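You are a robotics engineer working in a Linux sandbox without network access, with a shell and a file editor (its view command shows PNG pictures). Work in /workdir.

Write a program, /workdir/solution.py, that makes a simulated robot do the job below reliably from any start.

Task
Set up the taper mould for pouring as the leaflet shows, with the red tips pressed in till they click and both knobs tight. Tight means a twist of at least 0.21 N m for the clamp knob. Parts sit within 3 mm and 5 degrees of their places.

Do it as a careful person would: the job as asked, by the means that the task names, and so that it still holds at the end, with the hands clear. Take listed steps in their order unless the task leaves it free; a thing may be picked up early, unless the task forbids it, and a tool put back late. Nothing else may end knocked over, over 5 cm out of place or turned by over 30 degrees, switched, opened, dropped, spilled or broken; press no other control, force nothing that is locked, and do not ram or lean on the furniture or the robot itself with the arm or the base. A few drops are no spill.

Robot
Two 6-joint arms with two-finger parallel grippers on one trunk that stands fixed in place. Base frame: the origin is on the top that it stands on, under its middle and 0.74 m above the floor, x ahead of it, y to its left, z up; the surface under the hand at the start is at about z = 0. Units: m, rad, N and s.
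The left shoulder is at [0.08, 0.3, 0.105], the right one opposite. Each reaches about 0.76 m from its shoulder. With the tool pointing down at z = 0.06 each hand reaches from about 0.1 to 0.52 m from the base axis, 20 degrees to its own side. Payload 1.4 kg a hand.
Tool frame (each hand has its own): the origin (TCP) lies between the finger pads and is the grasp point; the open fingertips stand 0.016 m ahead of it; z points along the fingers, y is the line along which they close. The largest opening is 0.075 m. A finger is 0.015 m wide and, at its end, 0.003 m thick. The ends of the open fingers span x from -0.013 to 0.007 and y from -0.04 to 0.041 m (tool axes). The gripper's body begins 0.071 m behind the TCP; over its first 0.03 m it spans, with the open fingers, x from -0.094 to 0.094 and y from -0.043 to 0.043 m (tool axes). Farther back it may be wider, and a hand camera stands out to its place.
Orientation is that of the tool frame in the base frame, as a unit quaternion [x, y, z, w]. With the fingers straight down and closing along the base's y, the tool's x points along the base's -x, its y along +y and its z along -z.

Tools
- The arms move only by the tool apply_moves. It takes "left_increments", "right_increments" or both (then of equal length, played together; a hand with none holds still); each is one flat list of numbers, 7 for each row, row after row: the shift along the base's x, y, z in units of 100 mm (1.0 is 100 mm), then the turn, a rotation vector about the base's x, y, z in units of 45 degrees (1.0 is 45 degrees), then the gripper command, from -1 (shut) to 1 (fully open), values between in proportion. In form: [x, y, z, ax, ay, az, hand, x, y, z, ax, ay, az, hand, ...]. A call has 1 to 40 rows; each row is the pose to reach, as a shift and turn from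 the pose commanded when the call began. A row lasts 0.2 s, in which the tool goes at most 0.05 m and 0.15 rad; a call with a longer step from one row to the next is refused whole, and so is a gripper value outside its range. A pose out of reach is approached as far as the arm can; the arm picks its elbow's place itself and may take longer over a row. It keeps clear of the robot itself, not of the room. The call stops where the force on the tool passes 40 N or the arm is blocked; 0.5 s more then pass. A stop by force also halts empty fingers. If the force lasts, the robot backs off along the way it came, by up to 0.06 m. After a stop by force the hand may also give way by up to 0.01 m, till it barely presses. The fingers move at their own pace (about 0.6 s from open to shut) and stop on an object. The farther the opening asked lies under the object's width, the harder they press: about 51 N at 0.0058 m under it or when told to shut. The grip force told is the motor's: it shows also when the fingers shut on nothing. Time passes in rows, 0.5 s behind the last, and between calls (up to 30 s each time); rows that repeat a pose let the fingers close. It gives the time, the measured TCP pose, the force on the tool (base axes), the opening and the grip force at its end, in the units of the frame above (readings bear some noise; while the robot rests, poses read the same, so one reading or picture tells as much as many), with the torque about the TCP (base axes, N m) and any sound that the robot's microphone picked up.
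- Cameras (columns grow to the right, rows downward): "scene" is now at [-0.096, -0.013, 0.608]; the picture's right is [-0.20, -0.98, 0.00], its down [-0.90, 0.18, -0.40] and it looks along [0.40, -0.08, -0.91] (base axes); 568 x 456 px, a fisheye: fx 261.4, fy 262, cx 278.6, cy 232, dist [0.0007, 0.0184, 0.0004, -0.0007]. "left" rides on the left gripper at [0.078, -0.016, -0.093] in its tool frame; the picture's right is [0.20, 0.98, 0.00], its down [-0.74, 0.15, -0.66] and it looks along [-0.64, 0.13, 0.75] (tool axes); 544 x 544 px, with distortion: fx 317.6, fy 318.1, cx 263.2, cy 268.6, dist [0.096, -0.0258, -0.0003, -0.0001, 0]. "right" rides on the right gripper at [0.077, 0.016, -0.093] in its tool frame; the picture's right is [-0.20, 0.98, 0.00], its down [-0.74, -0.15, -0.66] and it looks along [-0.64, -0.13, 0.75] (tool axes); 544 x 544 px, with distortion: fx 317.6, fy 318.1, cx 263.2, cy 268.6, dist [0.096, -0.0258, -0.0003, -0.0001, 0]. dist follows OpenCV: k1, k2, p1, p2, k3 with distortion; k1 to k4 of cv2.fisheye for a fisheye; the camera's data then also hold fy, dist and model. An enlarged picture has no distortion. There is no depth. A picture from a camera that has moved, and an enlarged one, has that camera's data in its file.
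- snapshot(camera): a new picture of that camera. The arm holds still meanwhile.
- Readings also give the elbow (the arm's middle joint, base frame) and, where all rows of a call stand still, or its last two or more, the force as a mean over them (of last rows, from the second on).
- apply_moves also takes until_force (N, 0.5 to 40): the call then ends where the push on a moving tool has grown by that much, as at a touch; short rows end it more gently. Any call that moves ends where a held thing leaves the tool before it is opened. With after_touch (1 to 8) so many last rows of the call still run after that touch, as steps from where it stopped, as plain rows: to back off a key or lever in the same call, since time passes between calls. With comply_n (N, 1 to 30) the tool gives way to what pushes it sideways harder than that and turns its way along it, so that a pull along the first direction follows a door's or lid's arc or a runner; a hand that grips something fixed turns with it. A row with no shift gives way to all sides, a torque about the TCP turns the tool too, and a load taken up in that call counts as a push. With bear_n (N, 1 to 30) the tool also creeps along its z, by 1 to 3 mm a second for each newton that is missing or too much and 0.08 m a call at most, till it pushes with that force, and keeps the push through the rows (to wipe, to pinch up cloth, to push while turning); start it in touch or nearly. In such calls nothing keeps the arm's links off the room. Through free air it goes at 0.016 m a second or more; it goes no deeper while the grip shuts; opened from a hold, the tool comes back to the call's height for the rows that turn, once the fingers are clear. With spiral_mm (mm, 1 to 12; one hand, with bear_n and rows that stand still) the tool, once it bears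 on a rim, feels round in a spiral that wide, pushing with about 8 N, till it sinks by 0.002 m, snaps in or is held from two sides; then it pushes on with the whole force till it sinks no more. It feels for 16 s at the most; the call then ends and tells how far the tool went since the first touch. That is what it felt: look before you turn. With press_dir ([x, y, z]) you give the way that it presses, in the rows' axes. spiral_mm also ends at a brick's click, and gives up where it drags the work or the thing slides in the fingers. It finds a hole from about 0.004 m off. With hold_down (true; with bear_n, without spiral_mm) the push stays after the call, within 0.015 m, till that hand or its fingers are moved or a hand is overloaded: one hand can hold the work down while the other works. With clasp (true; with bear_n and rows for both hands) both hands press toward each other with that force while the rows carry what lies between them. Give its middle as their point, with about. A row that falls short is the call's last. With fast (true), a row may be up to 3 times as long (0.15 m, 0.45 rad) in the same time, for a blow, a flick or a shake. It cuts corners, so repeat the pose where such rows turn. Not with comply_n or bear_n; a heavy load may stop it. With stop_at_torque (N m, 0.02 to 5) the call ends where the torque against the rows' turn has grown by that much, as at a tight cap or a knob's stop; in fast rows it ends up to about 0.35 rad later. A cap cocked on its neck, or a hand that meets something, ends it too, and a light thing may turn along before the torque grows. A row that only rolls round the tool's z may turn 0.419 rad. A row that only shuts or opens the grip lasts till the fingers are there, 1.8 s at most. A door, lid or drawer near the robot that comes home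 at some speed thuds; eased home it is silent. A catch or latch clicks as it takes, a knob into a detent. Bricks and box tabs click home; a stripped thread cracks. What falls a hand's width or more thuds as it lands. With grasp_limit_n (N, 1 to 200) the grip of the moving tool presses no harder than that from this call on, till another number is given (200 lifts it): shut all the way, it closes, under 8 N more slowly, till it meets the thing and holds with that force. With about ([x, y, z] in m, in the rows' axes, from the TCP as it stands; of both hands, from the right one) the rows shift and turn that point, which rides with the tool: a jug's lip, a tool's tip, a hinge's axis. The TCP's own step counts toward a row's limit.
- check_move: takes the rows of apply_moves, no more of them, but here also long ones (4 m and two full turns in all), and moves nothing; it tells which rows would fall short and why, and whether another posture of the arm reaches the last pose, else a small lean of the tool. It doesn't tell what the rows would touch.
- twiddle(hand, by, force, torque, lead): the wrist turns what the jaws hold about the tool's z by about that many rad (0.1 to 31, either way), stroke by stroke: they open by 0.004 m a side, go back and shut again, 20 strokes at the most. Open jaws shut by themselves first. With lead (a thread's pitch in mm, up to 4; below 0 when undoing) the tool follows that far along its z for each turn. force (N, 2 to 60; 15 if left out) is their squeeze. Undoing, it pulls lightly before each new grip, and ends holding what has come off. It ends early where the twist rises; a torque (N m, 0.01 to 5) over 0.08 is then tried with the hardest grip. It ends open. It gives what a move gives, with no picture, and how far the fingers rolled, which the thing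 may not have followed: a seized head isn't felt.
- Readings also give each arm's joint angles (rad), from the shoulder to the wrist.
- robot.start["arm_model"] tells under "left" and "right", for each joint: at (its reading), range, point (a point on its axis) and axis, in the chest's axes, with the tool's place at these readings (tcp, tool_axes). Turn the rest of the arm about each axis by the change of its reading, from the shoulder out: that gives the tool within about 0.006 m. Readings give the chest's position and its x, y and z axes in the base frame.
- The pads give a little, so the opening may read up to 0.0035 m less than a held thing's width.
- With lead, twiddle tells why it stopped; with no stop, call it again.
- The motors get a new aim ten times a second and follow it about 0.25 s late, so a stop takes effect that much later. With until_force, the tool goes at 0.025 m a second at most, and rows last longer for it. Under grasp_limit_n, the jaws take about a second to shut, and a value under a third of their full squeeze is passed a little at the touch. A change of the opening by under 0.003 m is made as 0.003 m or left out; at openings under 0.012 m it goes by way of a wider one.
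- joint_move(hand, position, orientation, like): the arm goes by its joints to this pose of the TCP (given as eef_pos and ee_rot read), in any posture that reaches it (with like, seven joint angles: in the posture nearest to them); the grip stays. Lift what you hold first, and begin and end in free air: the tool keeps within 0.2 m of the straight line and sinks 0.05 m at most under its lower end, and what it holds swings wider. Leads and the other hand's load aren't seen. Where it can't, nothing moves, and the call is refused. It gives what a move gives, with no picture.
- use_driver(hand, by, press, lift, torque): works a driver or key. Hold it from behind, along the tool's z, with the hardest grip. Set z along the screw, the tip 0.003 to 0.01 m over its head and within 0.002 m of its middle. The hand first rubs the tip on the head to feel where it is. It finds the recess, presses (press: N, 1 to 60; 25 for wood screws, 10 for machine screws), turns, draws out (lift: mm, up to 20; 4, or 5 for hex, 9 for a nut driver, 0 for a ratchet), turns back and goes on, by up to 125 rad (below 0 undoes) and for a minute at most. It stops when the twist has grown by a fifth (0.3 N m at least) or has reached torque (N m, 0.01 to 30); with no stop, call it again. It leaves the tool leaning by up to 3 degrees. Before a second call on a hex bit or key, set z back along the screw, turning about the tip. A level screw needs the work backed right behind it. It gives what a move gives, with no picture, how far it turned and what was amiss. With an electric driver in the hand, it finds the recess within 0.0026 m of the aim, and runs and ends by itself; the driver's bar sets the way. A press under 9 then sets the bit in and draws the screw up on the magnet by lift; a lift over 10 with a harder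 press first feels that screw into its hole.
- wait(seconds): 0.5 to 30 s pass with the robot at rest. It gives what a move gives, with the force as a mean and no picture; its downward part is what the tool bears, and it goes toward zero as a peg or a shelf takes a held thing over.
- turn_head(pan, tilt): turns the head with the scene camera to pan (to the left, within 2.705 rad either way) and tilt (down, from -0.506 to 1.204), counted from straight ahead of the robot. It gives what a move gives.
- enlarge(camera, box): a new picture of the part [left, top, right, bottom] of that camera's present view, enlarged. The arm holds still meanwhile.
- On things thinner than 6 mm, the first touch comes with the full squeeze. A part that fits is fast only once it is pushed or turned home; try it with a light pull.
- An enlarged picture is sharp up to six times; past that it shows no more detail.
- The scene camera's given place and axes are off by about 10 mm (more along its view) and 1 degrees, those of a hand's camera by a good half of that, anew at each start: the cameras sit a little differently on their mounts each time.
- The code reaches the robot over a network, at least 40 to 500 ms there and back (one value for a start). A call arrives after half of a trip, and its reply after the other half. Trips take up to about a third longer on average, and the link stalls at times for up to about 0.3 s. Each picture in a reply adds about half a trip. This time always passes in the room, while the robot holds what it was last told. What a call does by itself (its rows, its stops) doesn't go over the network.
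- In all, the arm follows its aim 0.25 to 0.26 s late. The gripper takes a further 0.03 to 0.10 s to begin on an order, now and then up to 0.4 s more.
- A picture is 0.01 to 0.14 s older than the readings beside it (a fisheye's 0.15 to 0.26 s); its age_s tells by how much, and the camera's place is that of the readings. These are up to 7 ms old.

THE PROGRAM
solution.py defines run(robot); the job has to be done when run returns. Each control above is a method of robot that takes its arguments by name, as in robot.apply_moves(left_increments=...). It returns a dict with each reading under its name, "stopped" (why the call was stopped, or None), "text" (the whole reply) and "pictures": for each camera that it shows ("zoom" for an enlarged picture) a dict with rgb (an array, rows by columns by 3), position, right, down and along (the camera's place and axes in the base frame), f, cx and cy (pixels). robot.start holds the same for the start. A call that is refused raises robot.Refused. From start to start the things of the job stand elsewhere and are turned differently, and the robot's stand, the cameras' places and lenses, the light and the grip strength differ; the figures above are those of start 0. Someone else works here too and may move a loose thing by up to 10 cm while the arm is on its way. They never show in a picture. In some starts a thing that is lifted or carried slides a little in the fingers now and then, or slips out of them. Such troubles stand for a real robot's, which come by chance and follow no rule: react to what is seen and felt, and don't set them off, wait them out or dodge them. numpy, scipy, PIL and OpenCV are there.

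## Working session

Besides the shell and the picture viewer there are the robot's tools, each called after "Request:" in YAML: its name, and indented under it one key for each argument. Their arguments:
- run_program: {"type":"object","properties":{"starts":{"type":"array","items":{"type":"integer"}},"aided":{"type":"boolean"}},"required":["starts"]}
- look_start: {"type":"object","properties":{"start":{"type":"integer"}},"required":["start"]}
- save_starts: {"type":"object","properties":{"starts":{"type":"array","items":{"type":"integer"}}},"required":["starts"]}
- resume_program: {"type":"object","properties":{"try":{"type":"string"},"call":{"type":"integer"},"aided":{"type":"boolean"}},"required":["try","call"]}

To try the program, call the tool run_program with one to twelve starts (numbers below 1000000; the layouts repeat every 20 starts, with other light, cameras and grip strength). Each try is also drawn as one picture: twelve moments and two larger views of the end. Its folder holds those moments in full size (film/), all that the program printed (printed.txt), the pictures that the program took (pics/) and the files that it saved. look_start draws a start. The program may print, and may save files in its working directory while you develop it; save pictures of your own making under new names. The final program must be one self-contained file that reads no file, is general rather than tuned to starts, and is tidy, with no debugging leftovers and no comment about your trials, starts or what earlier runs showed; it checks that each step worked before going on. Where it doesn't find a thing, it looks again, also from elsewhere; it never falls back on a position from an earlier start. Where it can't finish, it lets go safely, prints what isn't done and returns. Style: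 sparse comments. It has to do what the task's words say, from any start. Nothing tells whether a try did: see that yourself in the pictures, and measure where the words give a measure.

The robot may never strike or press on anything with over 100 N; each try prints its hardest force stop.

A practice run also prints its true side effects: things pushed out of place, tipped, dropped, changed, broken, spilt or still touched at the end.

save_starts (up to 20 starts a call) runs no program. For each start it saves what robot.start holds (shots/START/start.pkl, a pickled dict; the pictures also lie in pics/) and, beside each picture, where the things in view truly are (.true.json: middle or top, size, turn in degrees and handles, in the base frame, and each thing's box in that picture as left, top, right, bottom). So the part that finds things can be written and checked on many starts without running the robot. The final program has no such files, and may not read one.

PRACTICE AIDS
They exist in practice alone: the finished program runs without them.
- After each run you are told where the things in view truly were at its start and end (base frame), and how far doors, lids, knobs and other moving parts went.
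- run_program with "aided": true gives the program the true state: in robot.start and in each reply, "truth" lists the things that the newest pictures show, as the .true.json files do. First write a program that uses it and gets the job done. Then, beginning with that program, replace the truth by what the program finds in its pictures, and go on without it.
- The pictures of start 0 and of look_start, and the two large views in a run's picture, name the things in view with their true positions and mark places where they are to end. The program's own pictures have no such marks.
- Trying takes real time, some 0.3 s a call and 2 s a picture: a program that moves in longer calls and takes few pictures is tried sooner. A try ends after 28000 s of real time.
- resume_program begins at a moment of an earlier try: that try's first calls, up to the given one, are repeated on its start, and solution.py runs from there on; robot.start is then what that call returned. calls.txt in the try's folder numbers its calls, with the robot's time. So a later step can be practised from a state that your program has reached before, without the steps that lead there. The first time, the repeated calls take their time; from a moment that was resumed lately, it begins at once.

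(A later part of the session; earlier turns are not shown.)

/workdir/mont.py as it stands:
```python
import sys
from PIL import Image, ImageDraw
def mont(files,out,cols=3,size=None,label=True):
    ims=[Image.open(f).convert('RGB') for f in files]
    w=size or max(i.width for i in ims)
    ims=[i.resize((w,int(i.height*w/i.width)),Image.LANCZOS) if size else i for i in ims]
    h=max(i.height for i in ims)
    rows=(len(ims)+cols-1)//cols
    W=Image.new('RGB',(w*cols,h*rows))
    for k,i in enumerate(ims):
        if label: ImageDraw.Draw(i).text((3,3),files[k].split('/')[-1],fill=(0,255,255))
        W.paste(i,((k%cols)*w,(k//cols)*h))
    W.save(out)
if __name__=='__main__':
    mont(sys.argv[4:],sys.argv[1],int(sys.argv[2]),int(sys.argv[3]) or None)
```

```bash
cd /workdir/runs/039_start110 && awk -F'[][ ]' '$2>=1085 && $2<=1340' notes.txt | grep -v "see#\|barred\|travel" | cut -c1-200 | head -130
```

```text
[1085 1554s] in hand [0.16 0.07 1.86] [-0.13  0.02 -0.11] gap 12.6 true [0.194, -0.023, 0.136] [0.059, 0.213] 1
[1089 1561s]   crept left [ 0.   0.  -0.1]
[1091 1561s] hover [ -0.2  -1.8 142.9] [-0.3  0.5  0.3] F [0.9, 0.5, 0.9] Mz 0.0 gap 12.6 ['stops so far: 1, the hardest at 40 N'] true [0.251, 0.298, 0.233] [0.156, 0.31] 0
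[1092 1563s]   align [  0.2   0.5 138.4] [-0.   0.3 -0.3] F [0.3, -1.5, 2.4] Mz -0.01 gap 12.6 ['stops so far: 1, the hardest at 40 N'] true [0.25, 0.296, 0.229] [0.151, 0.306] 0
[1093 1564s]   land [  0.1   0.3 130.2] [0.2 0.2 0.4] F [1.5, 1.2, 2.8] Mz -0.05 gap 12.6 ['stops so far: 1, the hardest at 40 N'] true [0.251, 0.297, 0.22] [0.143, 0.297] 0
[1094 1565s]   lower 0 [ -0.1  -0.1 126. ] [0.1 0.  0.1] F [0.3, -1.3, 1.7] Mz 0.04 gap 12.6 ['stops so far: 1, the hardest at 40 N'] true [0.251, 0.297, 0.216] [0.139, 0.293] 0
[1095 1567s]   lower 0 [  0.2  -0.7 119.4] [-0.1  0.2  0.1] F [0.0, -0.3, -0.8] Mz 0.0 gap 12.6 ['stops so far: 1, the hardest at 40 N'] true [0.251, 0.297, 0.21] [0.133, 0.287] 0
[1096 1568s]   lower 0 [ -0.4  -0.4 110. ] [-0.2  0.1 -0.4] F [-0.5, -1.3, 2.1] Mz 0.08 gap 12.6 ['stops so far: 1, the hardest at 40 N'] true [0.251, 0.296, 0.2] [0.123, 0.277] 0
[1097 1570s]   lower 0 [ 0.5 -0.9 95.2] [-0.1  0.1  0.2] F [-0.2, 0.0, 1.4] Mz 0.03 gap 12.6 ['stops so far: 1, the hardest at 40 N'] true [0.251, 0.297, 0.185] [0.108, 0.262] 0
[1098 1572s]   lower 0 [-0.5 -0.2 79.4] [-0.   0.3  0.1] F [0.2, -0.2, 0.5] Mz 0.01 gap 12.6 ['stops so far: 1, the hardest at 40 N'] true [0.251, 0.296, 0.169] [0.092, 0.246] 0
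[1099 1574s]   lower 0 [-0.4  0.3 63.2] [0.1 0.3 0. ] F [2.0, 0.7, 1.5] Mz 0.01 gap 12.6 ['stops so far: 1, the hardest at 40 N'] true [0.251, 0.297, 0.153] [0.076, 0.23] 0
[1100 1576s]   lower 0 [-0.3 -0.8 46.5] [0.  0.2 0.2] F [0.6, -0.4, 1.8] Mz -0.01 gap 12.6 ['stops so far: 1, the hardest at 40 N'] true [0.251, 0.297, 0.137] [0.06, 0.214] 0
[1101 1578s]   lower 0 [-0.4 -1.  30.6] [-0.   0.3  0.5] F [-0.1, -0.9, 1.4] Mz 0.0 gap 12.6 ['stops so far: 1, the hardest at 40 N'] true [0.251, 0.297, 0.121] [0.044, 0.198] 0
[1102 1580s]   lower 0 [-1.2 -0.6 16. ] [-0.4  0.4 -0.2] F [-0.2, 1.3, 1.7] Mz 0.03 gap 12.6 ['stops so far: 1, the hardest at 40 N'] true [0.252, 0.297, 0.106] [0.029, 0.184] 1
[1103 1582s]   lower 1 [-1.5 -0.5  0.7] [-0.3  0.5 -0.3] F [0.6, -1.1, 2.3] Mz 0.01 gap 12.6 ['stops so far: 1, the hardest at 40 N'] true [0.252, 0.297, 0.092] [0.015, 0.169] 1
[1104 1584s]   lower 2 [-2.3 -0.5 -0. ] [-0.2  0.8 -0.2] F [-1.6, -1.9, 5.6] Mz 0.02 gap 12.6 ['stops so far: 1, the hardest at 40 N'] true [0.253, 0.297, 0.092] [0.015, 0.169] 1
[1108 1585s] down [-5.4  2.   1.8] [ 0.  2. -0.] F [0.5, 0.1, 1.7] Mz 0.01 gap 12.6 ['stops so far: 1, the hardest at 40 N'] true [0.253, 0.297, 0.092] [0.015, 0.169] 1
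[1110 1588s] released [ 0.4 -0.1  0.7] [-0.5  0.9  0. ] F [1.0, 1.8, -1.6] Mz -0.07 gap 22.7 ['stops so far: 1, the hardest at 40 N'] true [0.251, 0.297, 0.09] [0.013, 0.167] 0
[1110 1588s] SEATED pin 
[1110 1588s] ==== PLAN pin right cost 12.5 lean 75 0.0
[1113 1596s]     pin [211.6 -63.5  84.8] yaw 95.9 tilt 3.8 sd [1.1 2.4 0.2] true [198. -70.  85.] -86.0 1
[1115 1599s] at grip [ 3.69 -0.7   2.72]
[1117 1601s] at grip [-0.31 -0.03  2.12]
[1118 1603s] shut 12.200000000000001 43.0
[1120 1606s] in hand [-4.2   0.17 10.06] [-0.48  0.31  0.18] gap 12.2 true [0.199, -0.072, 0.135] [0.058, 0.212] 2
[1125 1612s] hover [  0.2  -2.2 145.9] [-0.9  0.   0. ] F [2.3, 5.1, 2.4] Mz 0.0 gap 12.2 ['stops so far: 1, the hardest at 40 N'] true [0.259, 0.26, 0.235] [0.158, 0.312] 2
[1126 1614s]   align [ -0.6   0.2 144.2] [-0.4  0.2  0.1] F [1.2, 2.8, 2.1] Mz -0.01 gap 12.2 ['stops so far: 1, the hardest at 40 N'] true [0.259, 0.259, 0.233] [0.156, 0.311] 1
[1127 1616s]   land [ -0.5  -0.3 134. ] [0.1 0.2 0.1] F [1.9, 5.6, 3.2] Mz 0.0 gap 12.2 ['stops so far: 1, the hardest at 40 N'] true [0.26, 0.259, 0.223] [0.146, 0.301] 1
[1128 1617s]   lower 0 [ -0.7  -0.7 133.9] [0.  0.2 0.1] F [1.2, 1.6, 0.6] Mz -0.04 gap 12.2 ['stops so far: 1, the hardest at 40 N'] true [0.26, 0.259, 0.223] [0.146, 0.301] 1
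[1132 1617s] down [ -0.9   0.4 136.9] [0.2 0.2 0.1] F [-1.2, -2.9, -1.9] Mz 0.01 gap 12.2 ['stops so far: 1, the hardest at 40 N'] true [0.26, 0.259, 0.227] [0.149, 0.304] 1
[1136 1620s] hover [  0.2   1.1 143.7] [0.4 0.1 0.1] F [0.1, 2.9, 3.0] Mz 0.05 gap 12.2 ['stops so far: 1, the hardest at 40 N'] true [0.26, 0.26, 0.233] [0.156, 0.31] 1
[1137 1622s]   align [ -0.1   1.3 136.8] [0.7 0.2 0.1] F [1.0, 3.8, 1.3] Mz -0.02 gap 12.2 ['stops so far: 1, the hardest at 40 N'] true [0.26, 0.26, 0.226] [0.149, 0.303] 1
[1139 1625s]   align [  0.1  -0.5 137.2] [ 0.7  0.3 -0.1] F [1.8, 2.9, 1.6] Mz 0.01 gap 12.2 ['stops so far: 1, the hardest at 40 N'] true [0.261, 0.261, 0.226] [0.149, 0.303] 1
[1140 1627s]   land [ -0.6  -3.8 133.9] [-0.1  0.1 -0.2] F [2.1, 5.3, 3.2] Mz -0.05 gap 12.2 ['stops so far: 1, the hardest at 40 N'] true [0.261, 0.263, 0.223] [0.146, 0.301] 1
[1141 1628s]   lower 0 [  0.   -3.4 134.2] [-0.1  0.1 -0.3] F [0.6, 5.0, 1.7] Mz -0.03 gap 12.2 ['stops so far: 1, the hardest at 40 N'] true [0.261, 0.263, 0.223] [0.146, 0.301] 1
[1145 1629s] down [ -0.1  -1.7 135.2] [ 0.3  0.1 -0.2] F [-0.6, -0.2, -0.3] Mz -0.02 gap 12.2 ['stops so far: 1, the hardest at 40 N'] true [0.261, 0.262, 0.225] [0.148, 0.302] 1
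[1149 1631s] hover [ -0.4  -0.  144.1] [ 0.6  0.2 -0.2] F [1.6, 2.9, 1.0] Mz 0.0 gap 12.2 ['stops so far: 1, the hardest at 40 N'] true [0.261, 0.261, 0.233] [0.156, 0.311] 1
[1150 1633s]   align [ -0.3  -1.2 134.3] [ 0.9  0.3 -0.2] F [2.1, 3.5, 1.8] Mz 0.04 gap 12.2 ['stops so far: 1, the hardest at 40 N'] true [0.261, 0.262, 0.223] [0.146, 0.301] 1
[1152 1636s]   align [  0.4   0.  136.2] [ 0.7  0.2 -0.1] F [1.9, 5.0, 2.9] Mz 0.01 gap 12.2 ['stops so far: 1, the hardest at 40 N'] true [0.261, 0.261, 0.225] [0.148, 0.302] 1
[1153 1638s]   land [  0.1  -2.5 133.9] [-0.   0.1 -0.1] F [1.1, 3.2, 2.7] Mz -0.02 gap 12.2 ['stops so far: 1, the hardest at 40 N'] true [0.261, 0.262, 0.223] [0.146, 0.301] 1
[1154 1638s]   lower 0 [  0.7  -3.6 134.2] [-0.5 -0.1 -0.1] F [1.6, 3.2, 2.9] Mz 0.01 gap 12.2 ['stops so far: 1, the hardest at 40 N'] true [0.261, 0.262, 0.223] [0.146, 0.301] 1
[1158 1639s] down [ -0.2  -3.  134.1] [-0.3  0.1 -0.1] F [-1.5, -2.8, -2.7] Mz 0.0 gap 12.2 ['stops so far: 1, the hardest at 40 N'] true [0.261, 0.262, 0.224] [0.147, 0.301] 1
[1162 1642s] hover [  0.1   0.8 147.1] [ 0.4  0.  -0. ] F [1.8, 5.0, 3.1] Mz 0.01 gap 12.2 ['stops so far: 1, the hardest at 40 N'] true [0.259, 0.26, 0.236] [0.159, 0.313] 1
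[1163 1645s]   align [  0.3   1.1 136.9] [ 0.9  0.1 -0. ] F [1.2, 1.5, 1.6] Mz -0.03 gap 12.2 ['stops so far: 1, the hardest at 40 N'] true [0.259, 0.26, 0.226] [0.149, 0.303] 1
[1164 1646s]   land [ -0.5  -2.5 134.5] [-0.2  0.1 -0.1] F [3.1, 6.2, 3.1] Mz 0.0 gap 12.2 ['stops so far: 1, the hardest at 40 N'] true [0.26, 0.262, 0.223] [0.146, 0.301] 1
[1165 1647s]   lower 0 [  1.2  -2.5 134.1] [-0.3  0.2  0. ] F [2.9, 5.0, 3.0] Mz 0.05 gap 12.2 ['stops so far: 1, the hardest at 40 N'] true [0.259, 0.262, 0.223] [0.146, 0.301] 1
[1169 1648s] down [  1.   -0.2 135.3] [ 0.4  0.3 -0. ] F [-0.7, -3.5, -1.5] Mz 0.01 gap 12.2 ['stops so far: 1, the hardest at 40 N'] true [0.259, 0.262, 0.225] [0.148, 0.302] 1
[1170 1651s] !!!! TROUBLE the pin doesn't go in
[1180 1663s] hover [ -1.7   0.8 145.7] [0.5 0.2 0.3] F [-0.2, -0.5, -0.8] Mz 0.0 gap 12.2 ['stops so far: 1, the hardest at 40 N'] true [0.261, 0.259, 0.235] [0.158, 0.313] 1
[1181 1665s]   align [ -0.5  -1.  141.6] [0.3 0.2 0.3] F [1.9, 2.5, 2.0] Mz 0.01 gap 12.2 ['stops so far: 1, the hardest at 40 N'] true [0.261, 0.261, 0.231] [0.154, 0.308] 1
[1182 1667s]   land [  0.3  -5.1 133.9] [-0.4  0.   0.3] F [1.2, 3.7, 2.1] Mz -0.01 gap 12.2 ['stops so far: 1, the hardest at 40 N'] true [0.261, 0.264, 0.223] [0.146, 0.301] 1
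[1183 1668s]   lower 0 [  0.6  -5.8 134.1] [-0.6 -0.1  0.3] F [2.1, 3.5, 2.3] Mz 0.06 gap 12.2 ['stops so far: 1, the hardest at 40 N'] true [0.261, 0.264, 0.223] [0.146, 0.301] 1
[1187 1668s] down [  1.4  -5.9 136.7] [-0.5 -0.   0.7] F [-1.5, -4.0, -2.2] Mz -0.03 gap 12.2 ['stops so far: 1, the hardest at 40 N'] true [0.26, 0.264, 0.226] [0.149, 0.304] 1
[1190 1673s]   crept right [ 0.4 -0.2  0.3]
[1192 1673s] hover [ -0.1  -1.5 140.3] [0.6 0.2 0.4] F [-0.5, 0.3, -2.1] Mz 0.03 gap 12.2 ['stops so far: 1, the hardest at 40 N'] true [0.26, 0.262, 0.23] [0.153, 0.307] 1
[1193 1674s]   align [  0.2  -1.5 135. ] [0.8 0.2 0.4] F [2.1, 5.8, 3.5] Mz 0.02 gap 11.9 ['stops so far: 1, the hardest at 40 N'] true [0.26, 0.262, 0.224] [0.147, 0.301] 1
[1195 1677s]   align [ -0.4  -0.4 135.4] [1.  0.2 0.4] F [1.5, 2.6, 1.8] Mz -0.01 gap 11.9 ['stops so far: 1, the hardest at 40 N'] true [0.26, 0.261, 0.225] [0.148, 0.302] 1
[1196 1679s]   land [  0.4  -3.9 134. ] [-0.1  0.   0.4] F [1.5, 3.5, 3.3] Mz 0.0 gap 11.9 ['stops so far: 1, the hardest at 40 N'] true [0.261, 0.263, 0.223] [0.146, 0.301] 1
[1197 1680s]   lower 0 [  0.9  -3.9 134.1] [-0.3 -0.   0.4] F [2.0, 4.8, 3.4] Mz 0.02 gap 11.9 ['stops so far: 1, the hardest at 40 N'] true [0.261, 0.263, 0.223] [0.146, 0.301] 1
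[1201 1681s] down [  2.1  -4.6 138.9] [-0.4 -0.2  0.9] F [-1.7, -3.9, -3.2] Mz -0.02 gap 11.9 ['stops so far: 1, the hardest at 40 N'] true [0.259, 0.264, 0.229] [0.152, 0.306] 1
[1205 1684s] hover [  0.2  -0.  140.3] [0.7 0.2 0.4] F [1.1, 3.4, 2.0] Mz 0.03 gap 11.9 ['stops so far: 1, the hardest at 40 N'] true [0.26, 0.261, 0.229] [0.152, 0.306] 1
[1206 1685s]   align [  0.1   0.7 134.9] [0.9 0.2 0.5] F [1.2, 3.4, 1.8] Mz -0.01 gap 11.9 ['stops so far: 1, the hardest at 40 N'] true [0.259, 0.261, 0.224] [0.147, 0.301] 1
[1207 1686s]   land [  0.4  -3.  134.2] [-0.1 -0.   0.4] F [1.7, 3.5, 2.8] Mz 0.02 gap 11.9 ['stops so far: 1, the hardest at 40 N'] true [0.26, 0.262, 0.223] [0.146, 0.301] 1
[1208 1688s]   lower 0 [  0.4  -4.5 133.9] [-0.4 -0.   0.5] F [0.8, 2.7, 2.4] Mz 0.02 gap 11.9 ['stops so far: 1, the hardest at 40 N'] true [0.26, 0.263, 0.223] [0.146, 0.301] 1
[1212 1688s] down [  1.5  -3.8 134.7] [-0.1 -0.1  0.8] F [-2.2, -4.1, -2.9] Mz -0.03 gap 11.9 ['stops so far: 1, the hardest at 40 N'] true [0.259, 0.263, 0.224] [0.147, 0.302] 1
[1216 1692s] hover [ -0.2   0.2 137.3] [1.2 0.2 0.4] F [0.9, 4.2, 1.5] Mz 0.03 gap 11.9 ['stops so far: 1, the hardest at 40 N'] true [0.26, 0.261, 0.226] [0.149, 0.304] 1
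[1217 1694s]   align [  0.1  -1.  134.6] [0.6 0.  0.3] F [1.5, 3.6, 1.8] Mz 0.01 gap 11.9 ['stops so far: 1, the hardest at 40 N'] true [0.26, 0.261, 0.223] [0.146, 0.301] 1
[1218 1695s]   land [  1.4  -3.8 133.8] [-0.2 -0.2  0.4] F [1.1, 3.7, 2.7] Mz 0.04 gap 11.9 ['stops so far: 1, the hardest at 40 N'] true [0.261, 0.263, 0.223] [0.146, 0.301] 1
[1219 1696s]   lower 0 [  1.6  -4.2 134.3] [-0.5 -0.2  0.3] F [2.2, 4.1, 4.1] Mz 0.05 gap 11.9 ['stops so far: 1, the hardest at 40 N'] true [0.261, 0.263, 0.223] [0.146, 0.301] 1
[1223 1696s] down [  0.9  -4.3 136.4] [-0.4 -0.2  0.3] F [-1.2, -3.1, -2.2] Mz -0.01 gap 11.9 ['stops so far: 1, the hardest at 40 N'] true [0.261, 0.263, 0.226] [0.149, 0.303] 1
[1224 1699s] !!!! TROUBLE the pin doesn't go in
[1235 1714s]   align [ 4.9  1.1 47.9] [ 0.8 -0.9  0.5] F [-0.9, 0.3, 1.6] Mz -0.02 gap 11.9 ['stops so far: 1, the hardest at 40 N'] true [0.211, -0.068, 0.134] [0.056, 0.212] 5
[1237 1716s]   align [ 2.3  1.3 50.3] [ 0.8 -1.3  0.3] F [1.3, -0.2, 1.4] Mz 0.05 gap 11.9 ['stops so far: 1, the hardest at 40 N'] true [0.211, -0.071, 0.136] [0.059, 0.214] 5
[1239 1718s]   align [-1.1  0.5 47.6] [ 0.9 -0.5  0.5] F [-0.9, 0.9, 0.6] Mz 0.01 gap 11.9 ['stops so far: 1, the hardest at 40 N'] true [0.21, -0.073, 0.134] [0.056, 0.211] 4
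[1240 1720s]   land [-3.2  0.3 40.9] [ 0.9 -0.3  0.6] F [-1.2, 1.1, 2.1] Mz -0.01 gap 11.9 ['stops so far: 1, the hardest at 40 N'] true [0.21, -0.075, 0.127] [0.049, 0.204] 4
[1241 1721s]   lower 0 [ 0.4 -0.1 41. ] [ 0.8 -1.2  0.3] F [-0.1, 0.1, 0.2] Mz 0.0 gap 12.2 ['stops so far: 1, the hardest at 40 N'] true [0.21, -0.073, 0.127] [0.049, 0.204] 5
[1243 1724s] ==== PLAN pin right cost 12.3 lean 75 0.0
[1246 1726s] !!!! TROUBLE the pin block is not where it was
[1303 1768s]   crept left [0. 0. 0.]
[1317 1799s]   crept left [ 0.2 -0.2  0.1]
[1326 1808s]   crept left [-0.1 -0.1 -0.1]
[1329 1808s] ==== PLAN pin left cost 12.9 lean 54 0.0
[1332 1816s]   crept left [-0.2  0.  -0.3]
[1333 1816s] !!!! TROUBLE the pin block is not where it was
```

View /workdir/runs/039_start110/film.png

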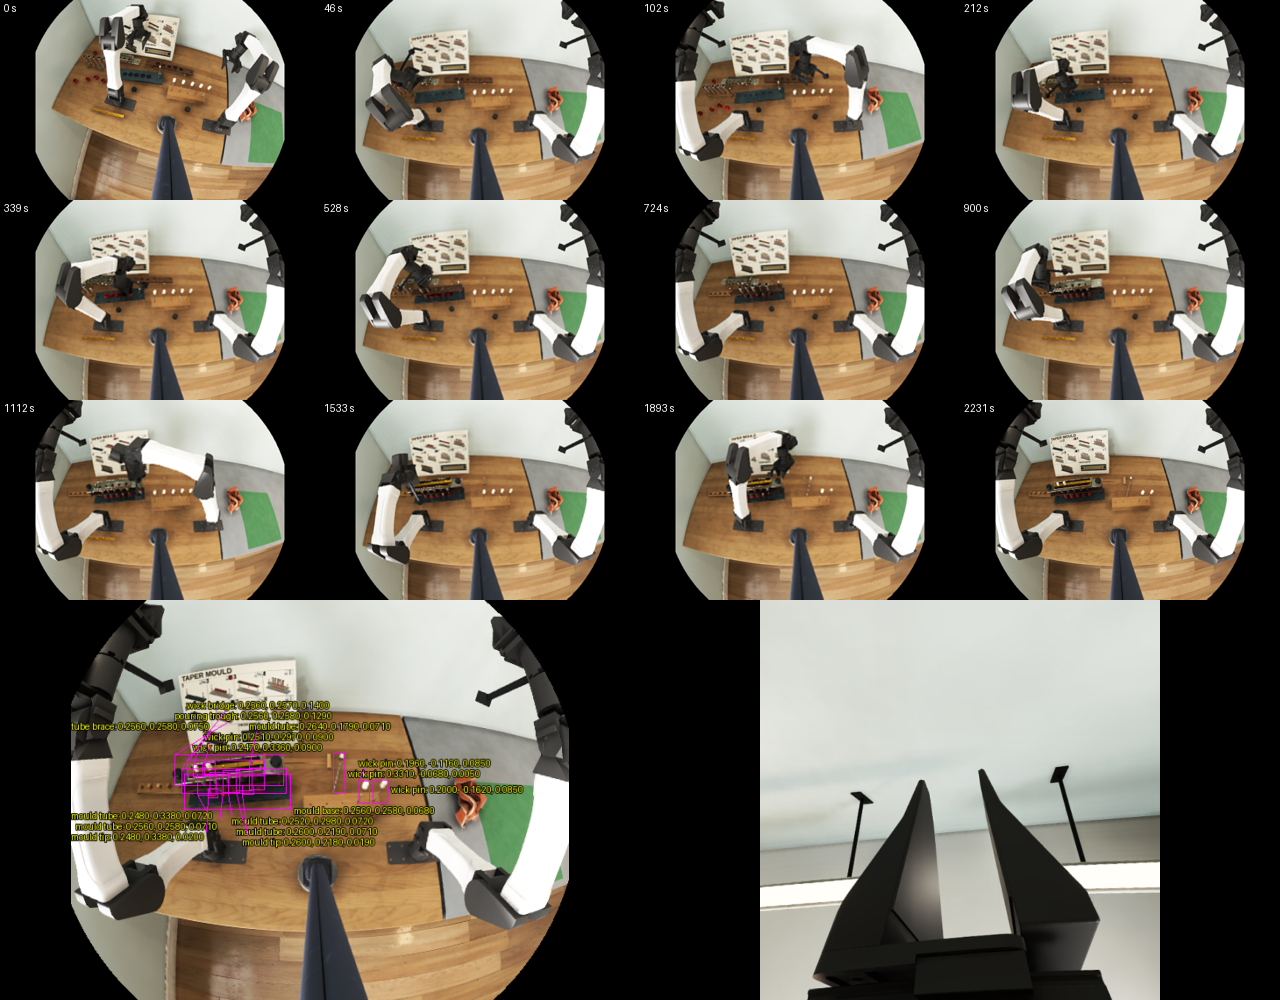

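```bash
cd /workdir/runs/039_start110 && awk -F'[][ ]' '($2>=1111 && $2<=1136) || ($2>=1228 && $2<=1248)' notes.txt | sed "s/\['stops so far[^]]*\]//" | cut -c1-190 | head -70; grep -n "calibrat\|PLAN" notes.txt | cut -c1-150 | awk 'NR<20 || /right/'
```

```text
[1111 1592s] travel right tries 0 cost 18 rows 14 hit 0.0
[1113 1596s]   see#527 right pin block n=141 shown=0.78 share=0.25 chi=12 [-3.1 -1.  -0.7] [-0.1  0.1 -0.3]
[1113 1596s]   see#528 right pin block n=138 shown=0.76 share=0.32 chi=8 [-1.4  4.2  0.6] [ 0.1 -0.7 -1.5]
[1113 1596s]   see#529 right pin n=31 shown=0.41 share=0.30 chi=19 [-1.9  0.4 -0.6] [ 0.2 -2.  -0.2]
[1113 1596s]   see#530 right pin n=27 shown=0.36 share=0.66 chi=29 [-5.3 -2.5 -2.7] [ 6.6 -4.2  0.1]
[1113 1596s]   see#531 right pin n=52 shown=0.68 share=0.53 chi=17 [-1.1 -0.1 -0.6] [ 0.2 -1.5 -0.1]
[1113 1596s]   see#532 right pin n=54 shown=0.71 share=0.72 chi=12 [ 0.1 -4.  -0.9] [ 3.9 -3.2  0. ]
[1113 1596s]   see#533 right pin n=50 shown=0.66 share=0.58 chi=13 [-1.4 -0.3 -1.6] [ 0.3 -0.5 -0. ]
[1113 1596s]   see#534 right pin n=50 shown=0.66 share=0.81 chi=6 [ 1.9 -2.7 -0.4] [ 2.7 -1.6  0. ]
[1113 1596s]   see#535 right pin n=50 shown=0.66 share=0.81 chi=1 [ 0.1 -0.5 -0. ] [-0.2 -0.1 -0. ]
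[1113 1596s]     pin [211.6 -63.5  84.8] yaw 95.9 tilt 3.8 sd [1.1 2.4 0.2] true [198. -70.  85.] -86.0 1
[1115 1599s]   see#536 right pin n=54 shown=0.71 share=0.30 chi=13 [3.4 0.6 1.2] [-0.1 -0.5  0.1]
[1115 1599s] at grip [ 3.69 -0.7   2.72]
[1117 1601s]   see#537 right pin n=52 shown=0.68 share=0.29 chi=18 [3.7 1.6 0. ] [ 0.  -0.4  0.2]
[1117 1601s] at grip [-0.31 -0.03  2.12]
[1118 1603s] shut 12.200000000000001 43.0
[1120 1606s]   see#538 right pin n=43 shown=0.57 share=1.00 chi=10 [-3.3  7.1 -1. ] [-0.5  0.3 -0. ]
[1120 1606s] in hand [-4.2   0.17 10.06] [-0.48  0.31  0.18] gap 12.2 true [0.199, -0.072, 0.135] [0.058, 0.212] 2
[1120 1606s] travel right tries 0 cost 13 rows 10 hit 0.0
[1123 1612s]   see#539 right pin n=45 shown=0.59 share=1.00 chi=3 [-0.4  1.1 -0.3] [ 0.1  0.1 -0. ]
[1124 1612s]   see#540 right pin n=45 shown=0.59 share=1.00 chi=1 [-0.2  0.2 -0.1] [-0.  0. -0.]
[1125 1612s]   see#541 scene base n=709 shown=0.78 share=0.70 chi=1 [ 0.  -0.  -0.1] [ 0.  0. -0.]
[1125 1612s]   see#542 scene bridge n=118 shown=0.51 share=0.86 chi=13 [ 0.1 -0.2 -0.3] [ 0.1 -0.1  0. ]
[1125 1612s]   see#543 scene pin n=36 shown=0.47 share=0.89 chi=4 [ 2.  -3.3  0.6] [-1.2 -0.3  0.1]
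[1125 1612s] hover [  0.2  -2.2 145.9] [-0.9  0.   0. ] F [2.3, 5.1, 2.4] Mz 0.0 gap 12.2  true [0.259, 0.26, 0.235] [0.158, 0.312] 2
[1126 1614s]   align [ -0.6   0.2 144.2] [-0.4  0.2  0.1] F [1.2, 2.8, 2.1] Mz -0.01 gap 12.2  true [0.259, 0.259, 0.233] [0.156, 0.311] 1
[1127 1616s]   land [ -0.5  -0.3 134. ] [0.1 0.2 0.1] F [1.9, 5.6, 3.2] Mz 0.0 gap 12.2  true [0.26, 0.259, 0.223] [0.146, 0.301] 1
[1128 1617s]   lower 0 [ -0.7  -0.7 133.9] [0.  0.2 0.1] F [1.2, 1.6, 0.6] Mz -0.04 gap 12.2  true [0.26, 0.259, 0.223] [0.146, 0.301] 1
[1130 1617s]   see#544 right pin n=45 shown=0.59 share=1.00 chi=1 [-0.3  0.9 -0.1] [ 0.2  0.1 -0. ]
[1131 1617s]   see#545 right pin n=45 shown=0.59 share=1.00 chi=1 [-0.1  0.5 -0.1] [ 0.1  0.  -0. ]
[1132 1617s]   see#546 scene base n=707 shown=0.78 share=0.69 chi=1 [-0.  0. -0.] [ 0. -0. -0.]
[1132 1617s]   see#547 scene bridge n=111 shown=0.48 share=0.80 chi=8 [ 0.  -0.1 -0.2] [ 0.  -0.1  0.1]
[1132 1617s]   see#548 scene pin n=37 shown=0.48 share=0.81 chi=1 [ 0.7 -0.5  0.1] [-0.2 -0.   0.1]
[1132 1617s] down [ -0.9   0.4 136.9] [0.2 0.2 0.1] F [-1.2, -2.9, -1.9] Mz 0.01 gap 12.2  true [0.26, 0.259, 0.227] [0.149, 0.304] 1
[1134 1620s]   see#549 right pin n=45 shown=0.59 share=1.00 chi=0 [-0.   0.1 -0. ] [ 0.  0. -0.]
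[1135 1620s]   see#550 right pin n=45 shown=0.59 share=1.00 chi=0 [-0.   0.1 -0. ] [ 0.  0. -0.]
[1136 1620s]   see#551 scene base n=709 shown=0.78 share=0.71 chi=1 [-0. -0. -0.] [ 0.  0. -0.]
[1136 1620s]   see#552 scene bridge n=113 shown=0.49 share=0.81 chi=8 [ 0.  -0.1 -0.2] [ 0.  -0.1  0. ]
[1136 1620s]   see#553 scene pin n=37 shown=0.48 share=0.86 chi=1 [-0.4  0.1 -0. ] [ 0.1  0.  -0. ]
[1136 1620s] hover [  0.2   1.1 143.7] [0.4 0.1 0.1] F [0.1, 2.9, 3.0] Mz 0.05 gap 12.2  true [0.26, 0.26, 0.233] [0.156, 0.31] 1
[1228 1704s]   see#627 scene pin block n=122 shown=1.00 share=0.94 chi=1 [ 0.1 -0.  -0. ] [0. 0. 0.]
[1229 1704s] travel right tries 0 cost 11 rows 11 hit 0.0
[1232 1711s]   see#628 right pin block n=23 shown=0.19 share=0.65 chi=10 [ 3.2  0.2 -0.3] [ 0.1 -0.2  0.2]
[1232 1711s]   see#629 right pin n=23 shown=0.30 share=0.65 chi=9 [ 3.   0.2 -0.5] [ 0.2 -0.2  0.2]
[1232 1711s]   see#630 right pin n=45 shown=0.59 share=1.00 chi=2 [0.1 0.  0.1] [ 0.1 -0.   0. ]
[1233 1711s]   see#631 right pin block n=19 shown=0.16 share=0.32 chi=0 [0.2 0.  0. ] [0. 0. 0.]
[1233 1711s]   see#632 right pin n=19 shown=0.25 share=0.32 chi=0 [ 0.1 -0.   0. ] [-0.  0.  0.]
[1233 1711s]   see#633 right pin n=19 shown=0.25 share=0.32 chi=0 [-0.1 -0.1 -0. ] [-0.1  0.2 -0. ]
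[1233 1711s]   see#634 right pin n=45 shown=0.59 share=1.00 chi=1 [0.  0.1 0. ] [ 0. -0.  0.]
[1235 1714s]   align [ 4.9  1.1 47.9] [ 0.8 -0.9  0.5] F [-0.9, 0.3, 1.6] Mz -0.02 gap 11.9  true [0.211, -0.068, 0.134] [0.056, 0.212] 5
[1237 1716s]   align [ 2.3  1.3 50.3] [ 0.8 -1.3  0.3] F [1.3, -0.2, 1.4] Mz 0.05 gap 11.9  true [0.211, -0.071, 0.136] [0.059, 0.214] 5
[1239 1718s]   align [-1.1  0.5 47.6] [ 0.9 -0.5  0.5] F [-0.9, 0.9, 0.6] Mz 0.01 gap 11.9  true [0.21, -0.073, 0.134] [0.056, 0.211] 4
[1240 1720s]   land [-3.2  0.3 40.9] [ 0.9 -0.3  0.6] F [-1.2, 1.1, 2.1] Mz -0.01 gap 11.9  true [0.21, -0.075, 0.127] [0.049, 0.204] 4
[1241 1721s]   lower 0 [ 0.4 -0.1 41. ] [ 0.8 -1.2  0.3] F [-0.1, 0.1, 0.2] Mz 0.0 gap 12.2  true [0.21, -0.073, 0.127] [0.049, 0.204] 5
[1243 1724s] ==== PLAN pin right cost 12.3 lean 75 0.0
[1243 1724s] travel right tries 0 cost 3 rows 2 hit 0.0
[1245 1726s]   see#635 right pin block n=151 shown=0.83 share=0.40 chi=25 [ 2.6  2.6 -2. ] [ 0.6 -0.   0.5]
[1245 1726s]   see#636 right pin block n=153 shown=0.85 share=0.39 chi=6 [ 4.6 -5.2 -0.6] [ 0.1 -0.1 -0.4]
[1245 1726s]   see#637 right pin n=52 shown=0.68 share=0.41 chi=18 [ 6.3  5.4 -0.3] [ 2.  -1.5  0.3]
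[1245 1726s]   see#638 right pin n=54 shown=0.71 share=0.81 chi=18 [ 8.3 -2.4 -0.8] [ 4.6 -3.2  0.1]
[1245 1726s]   see#639 right pin n=50 shown=0.66 share=0.61 chi=25 [ 5.2  6.8 -0.7] [ 2.  -0.9  0.4]
[1245 1726s]   see#640 right pin n=50 shown=0.66 share=0.87 chi=10 [ 7.7  2.4 -0.3] [ 3.  -1.5  0.1]
[1245 1726s]   see#641 right pin n=49 shown=0.64 share=0.38 chi=1 [0.6 0.2 0.1] [ 0. -0.  0.]
[1245 1726s]   see#642 right pin n=49 shown=0.64 share=0.38 chi=2 [2.6 0.2 0.1] [ 1.1 -0.7  0. ]
[1246 1726s]   see#643 scene pin block n=123 shown=0.67 share=0.06 chi=1 [ 0.  0. -0.] [-0.  0. -0.]
[1246 1726s]   see#644 scene pin n=31 shown=0.40 share=0.78 chi=34 [-2.1  0.6 -0. ] [-1.8 -0.6 -0. ]
[1246 1726s]   see#645 scene pin n=61 shown=0.79 share=0.09 chi=1 [-0.5  1.5 -0. ] [-0. -0.  0.]
[1246 1726s]   see#646 scene pin n=61 shown=0.79 share=0.32 chi=24 [13.  -0.8  0. ] [1.1 5.7 0. ]
[1246 1726s] !!!! TROUBLE the pin block is not where it was
[1246 1726s] travel right tries 0 cost 12 rows 12 hit 0.0
59:[30 10s]   calibrating on base 9.0 0.7466930606498206
64:[34 28s]   calibrating on base 3.226773415032497 0.6410112829435077
69:[38 35s]   calibrating on base 1.959288258156199 0.5800234530117188
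74:[43 46s]   calibrating on base 1.6308383682229428 0.32442819632878145
79:[48 54s]   calibrating on brace 1.7096636604969575 -0.011661259086259035
84:[52 61s]   calibrating on base 0.9942694176880179 0.640516111611172
88:[55 64s] calibrated left [ 0.88  0.19 -0.55  2.66  1.1  -1.99] [ 78.11 -14.72 -84.62]
91:[56 70s]   calibrating on base 9.0 0.8
96:[60 76s]   calibrating on brace 3.09864222403059 -0.23616603216538873
100:[64 83s]   calibrating on base 1.7004553230599735 0.4079590711462889
104:[67 90s]   calibrating on brace 1.260967035422915 0.0
108:[70 95s]   calibrating on brace 1.2342220204809788 0.0
112:[73 100s]   calibrating on brace 0.9361304417737125 0.0
116:[76 102s]   calibrating on brace 0.8571990661813605 0.0
120:[79 106s] calibrated right [ 1.62 -0.41  0.4  -3.81 -2.52 -1.31] [ 78.8   16.56 -94.12]
124:[79 106s] ==== PLAN tip left cost 3.6 lean 10 -0.08
216:[164 193s] ==== PLAN tip left cost 4.7 lean 0 -0.08
240:[184 215s] ==== PLAN tip left cost 4.9 lean 20 -0.04
280:[210 246s] ==== PLAN tip left cost 3.4 lean 10 0.0
834:[732 954s] ==== PLAN knob right cost 2.5 lean 30 0.148
1239:[1110 1588s] ==== PLAN pin right cost 12.5 lean 75 0.0
1411:[1243 1724s] ==== PLAN pin right cost 12.3 lean 75 0.0
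1625:[1416 1902s] ==== PLAN pin right cost 12.4 lean 75 0.0
```

```bash
cd /workdir/runs/039_start110 && awk -F'[][ ]' '($2>=732 && $2<=750)' notes.txt | sed "s/\['stops so far[^]]*\]//" | cut -c1-170 | head -30; ls | grep see05[23] | head -30; cd /workdir; python3 mont.py m.png 3 520 runs/039_start110/see0528.jpg runs/039_start110/see0535.jpg runs/039_start110/see0536.jpg runs/039_start110/see0538.jpg runs/039_start110/see0543.jpg runs/039_start110/see0548.jpg
```

```text
[732 954s] ==== PLAN knob right cost 2.5 lean 30 0.148
[732 954s] travel left tries 0 cost 13 rows 12 hit 0.0
[733 958s] travel right tries 0 cost 18 rows 18 hit 0.0
[735 963s]   see#376 right knob n=105 shown=1.00 share=0.74 chi=9 [3.2 0.8 1.2] [ 0.3 -0.3 -0.2]
[735 963s]     knob [120.8 -91.1  12.3] yaw -11.6 tilt 0.0 sd [0.7 0.3 0.1]
[737 965s]   see#377 right knob n=107 shown=1.00 share=0.72 chi=2 [0.4 0.5 0.2] [ 0.1  0.1 -0. ]
[737 965s] at grip [-0.81 -3.21  2.73]
[739 968s]   see#378 right knob n=107 shown=1.00 share=0.83 chi=2 [-0.  -0.  -0.3] [-0.   0.1  0. ]
[739 968s] at grip [-0.24 -1.11  2.41]
[740 969s] shut 31.3 28.9
[742 970s]   see#379 right knob n=96 shown=0.90 share=0.85 chi=3 [-0.2  1.2  0.2] [0.3 0.7 0. ]
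[742 970s] in hand [ 0.44 -0.17  2.98] [0.63 0.14 0.12] gap 31.3
[742 970s] travel right tries 0 cost 19 rows 12 hit 0.0
[743 974s] strokes -51.56620156177409 54.43099053742821 90.0
[745 976s]   see#380 right base n=602 shown=0.91 share=0.59 chi=11 [ 0.8 -4.1 -0.5] [-0.2  0.1  0.2]
[745 976s]   see#381 right base n=600 shown=0.90 share=0.70 chi=11 [ 4.6 -5.3  0.7] [-0.3 -0.1  0.2]
[745 976s]   see#382 right knob n=100 shown=0.93 share=0.86 chi=1 [ 0.   0.  -0.1] [0.  0.  0.1]
[746 976s]   see#383 right knob n=99 shown=0.93 share=0.86 chi=0 [-0.  0.  0.] [0.  0.1 0. ]
[747 976s]   see#384 scene base n=715 shown=0.96 share=0.70 chi=6 [-0.1 -0.1 -0.1] [ 0.1 -0.  -0. ]
[747 976s] hover [ 1.3  0.9 10. ] [-0.9  0.3  0. ] F [1.7, 2.1, 1.5] Mz -0.02 gap 31.3 
[748 979s]   land [1.1 2.1 3.1] [-0.1 -0.4  0.2] F [0.5, 2.7, 4.1] Mz 0.0 gap 31.3 
[749 980s]   lower 0 [1.6 1.8 3.1] [ 0.4 -0.7  0. ] F [1.0, 3.0, 2.8] Mz -0.01 gap 31.3 
[750 982s]   lower 4 [1.9 1.5 2.8] [ 0.1 -0.7 -0. ] F [-1.4, -2.7, 4.1] Mz 0.05 gap 31.3 
see0520.jpg
see0521.jpg
see0522.jpg
see0523.jpg
see0524.jpg
see0525.jpg
see0526.jpg
see0527.jpg
see0528.jpg
see0529.jpg
see0530.jpg
see0531.jpg
see0532.jpg
see0533.jpg
see0534.jpg
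see0535.jpg
see0536.jpg
see0537.jpg
see0538.jpg
see0539.jpg
```

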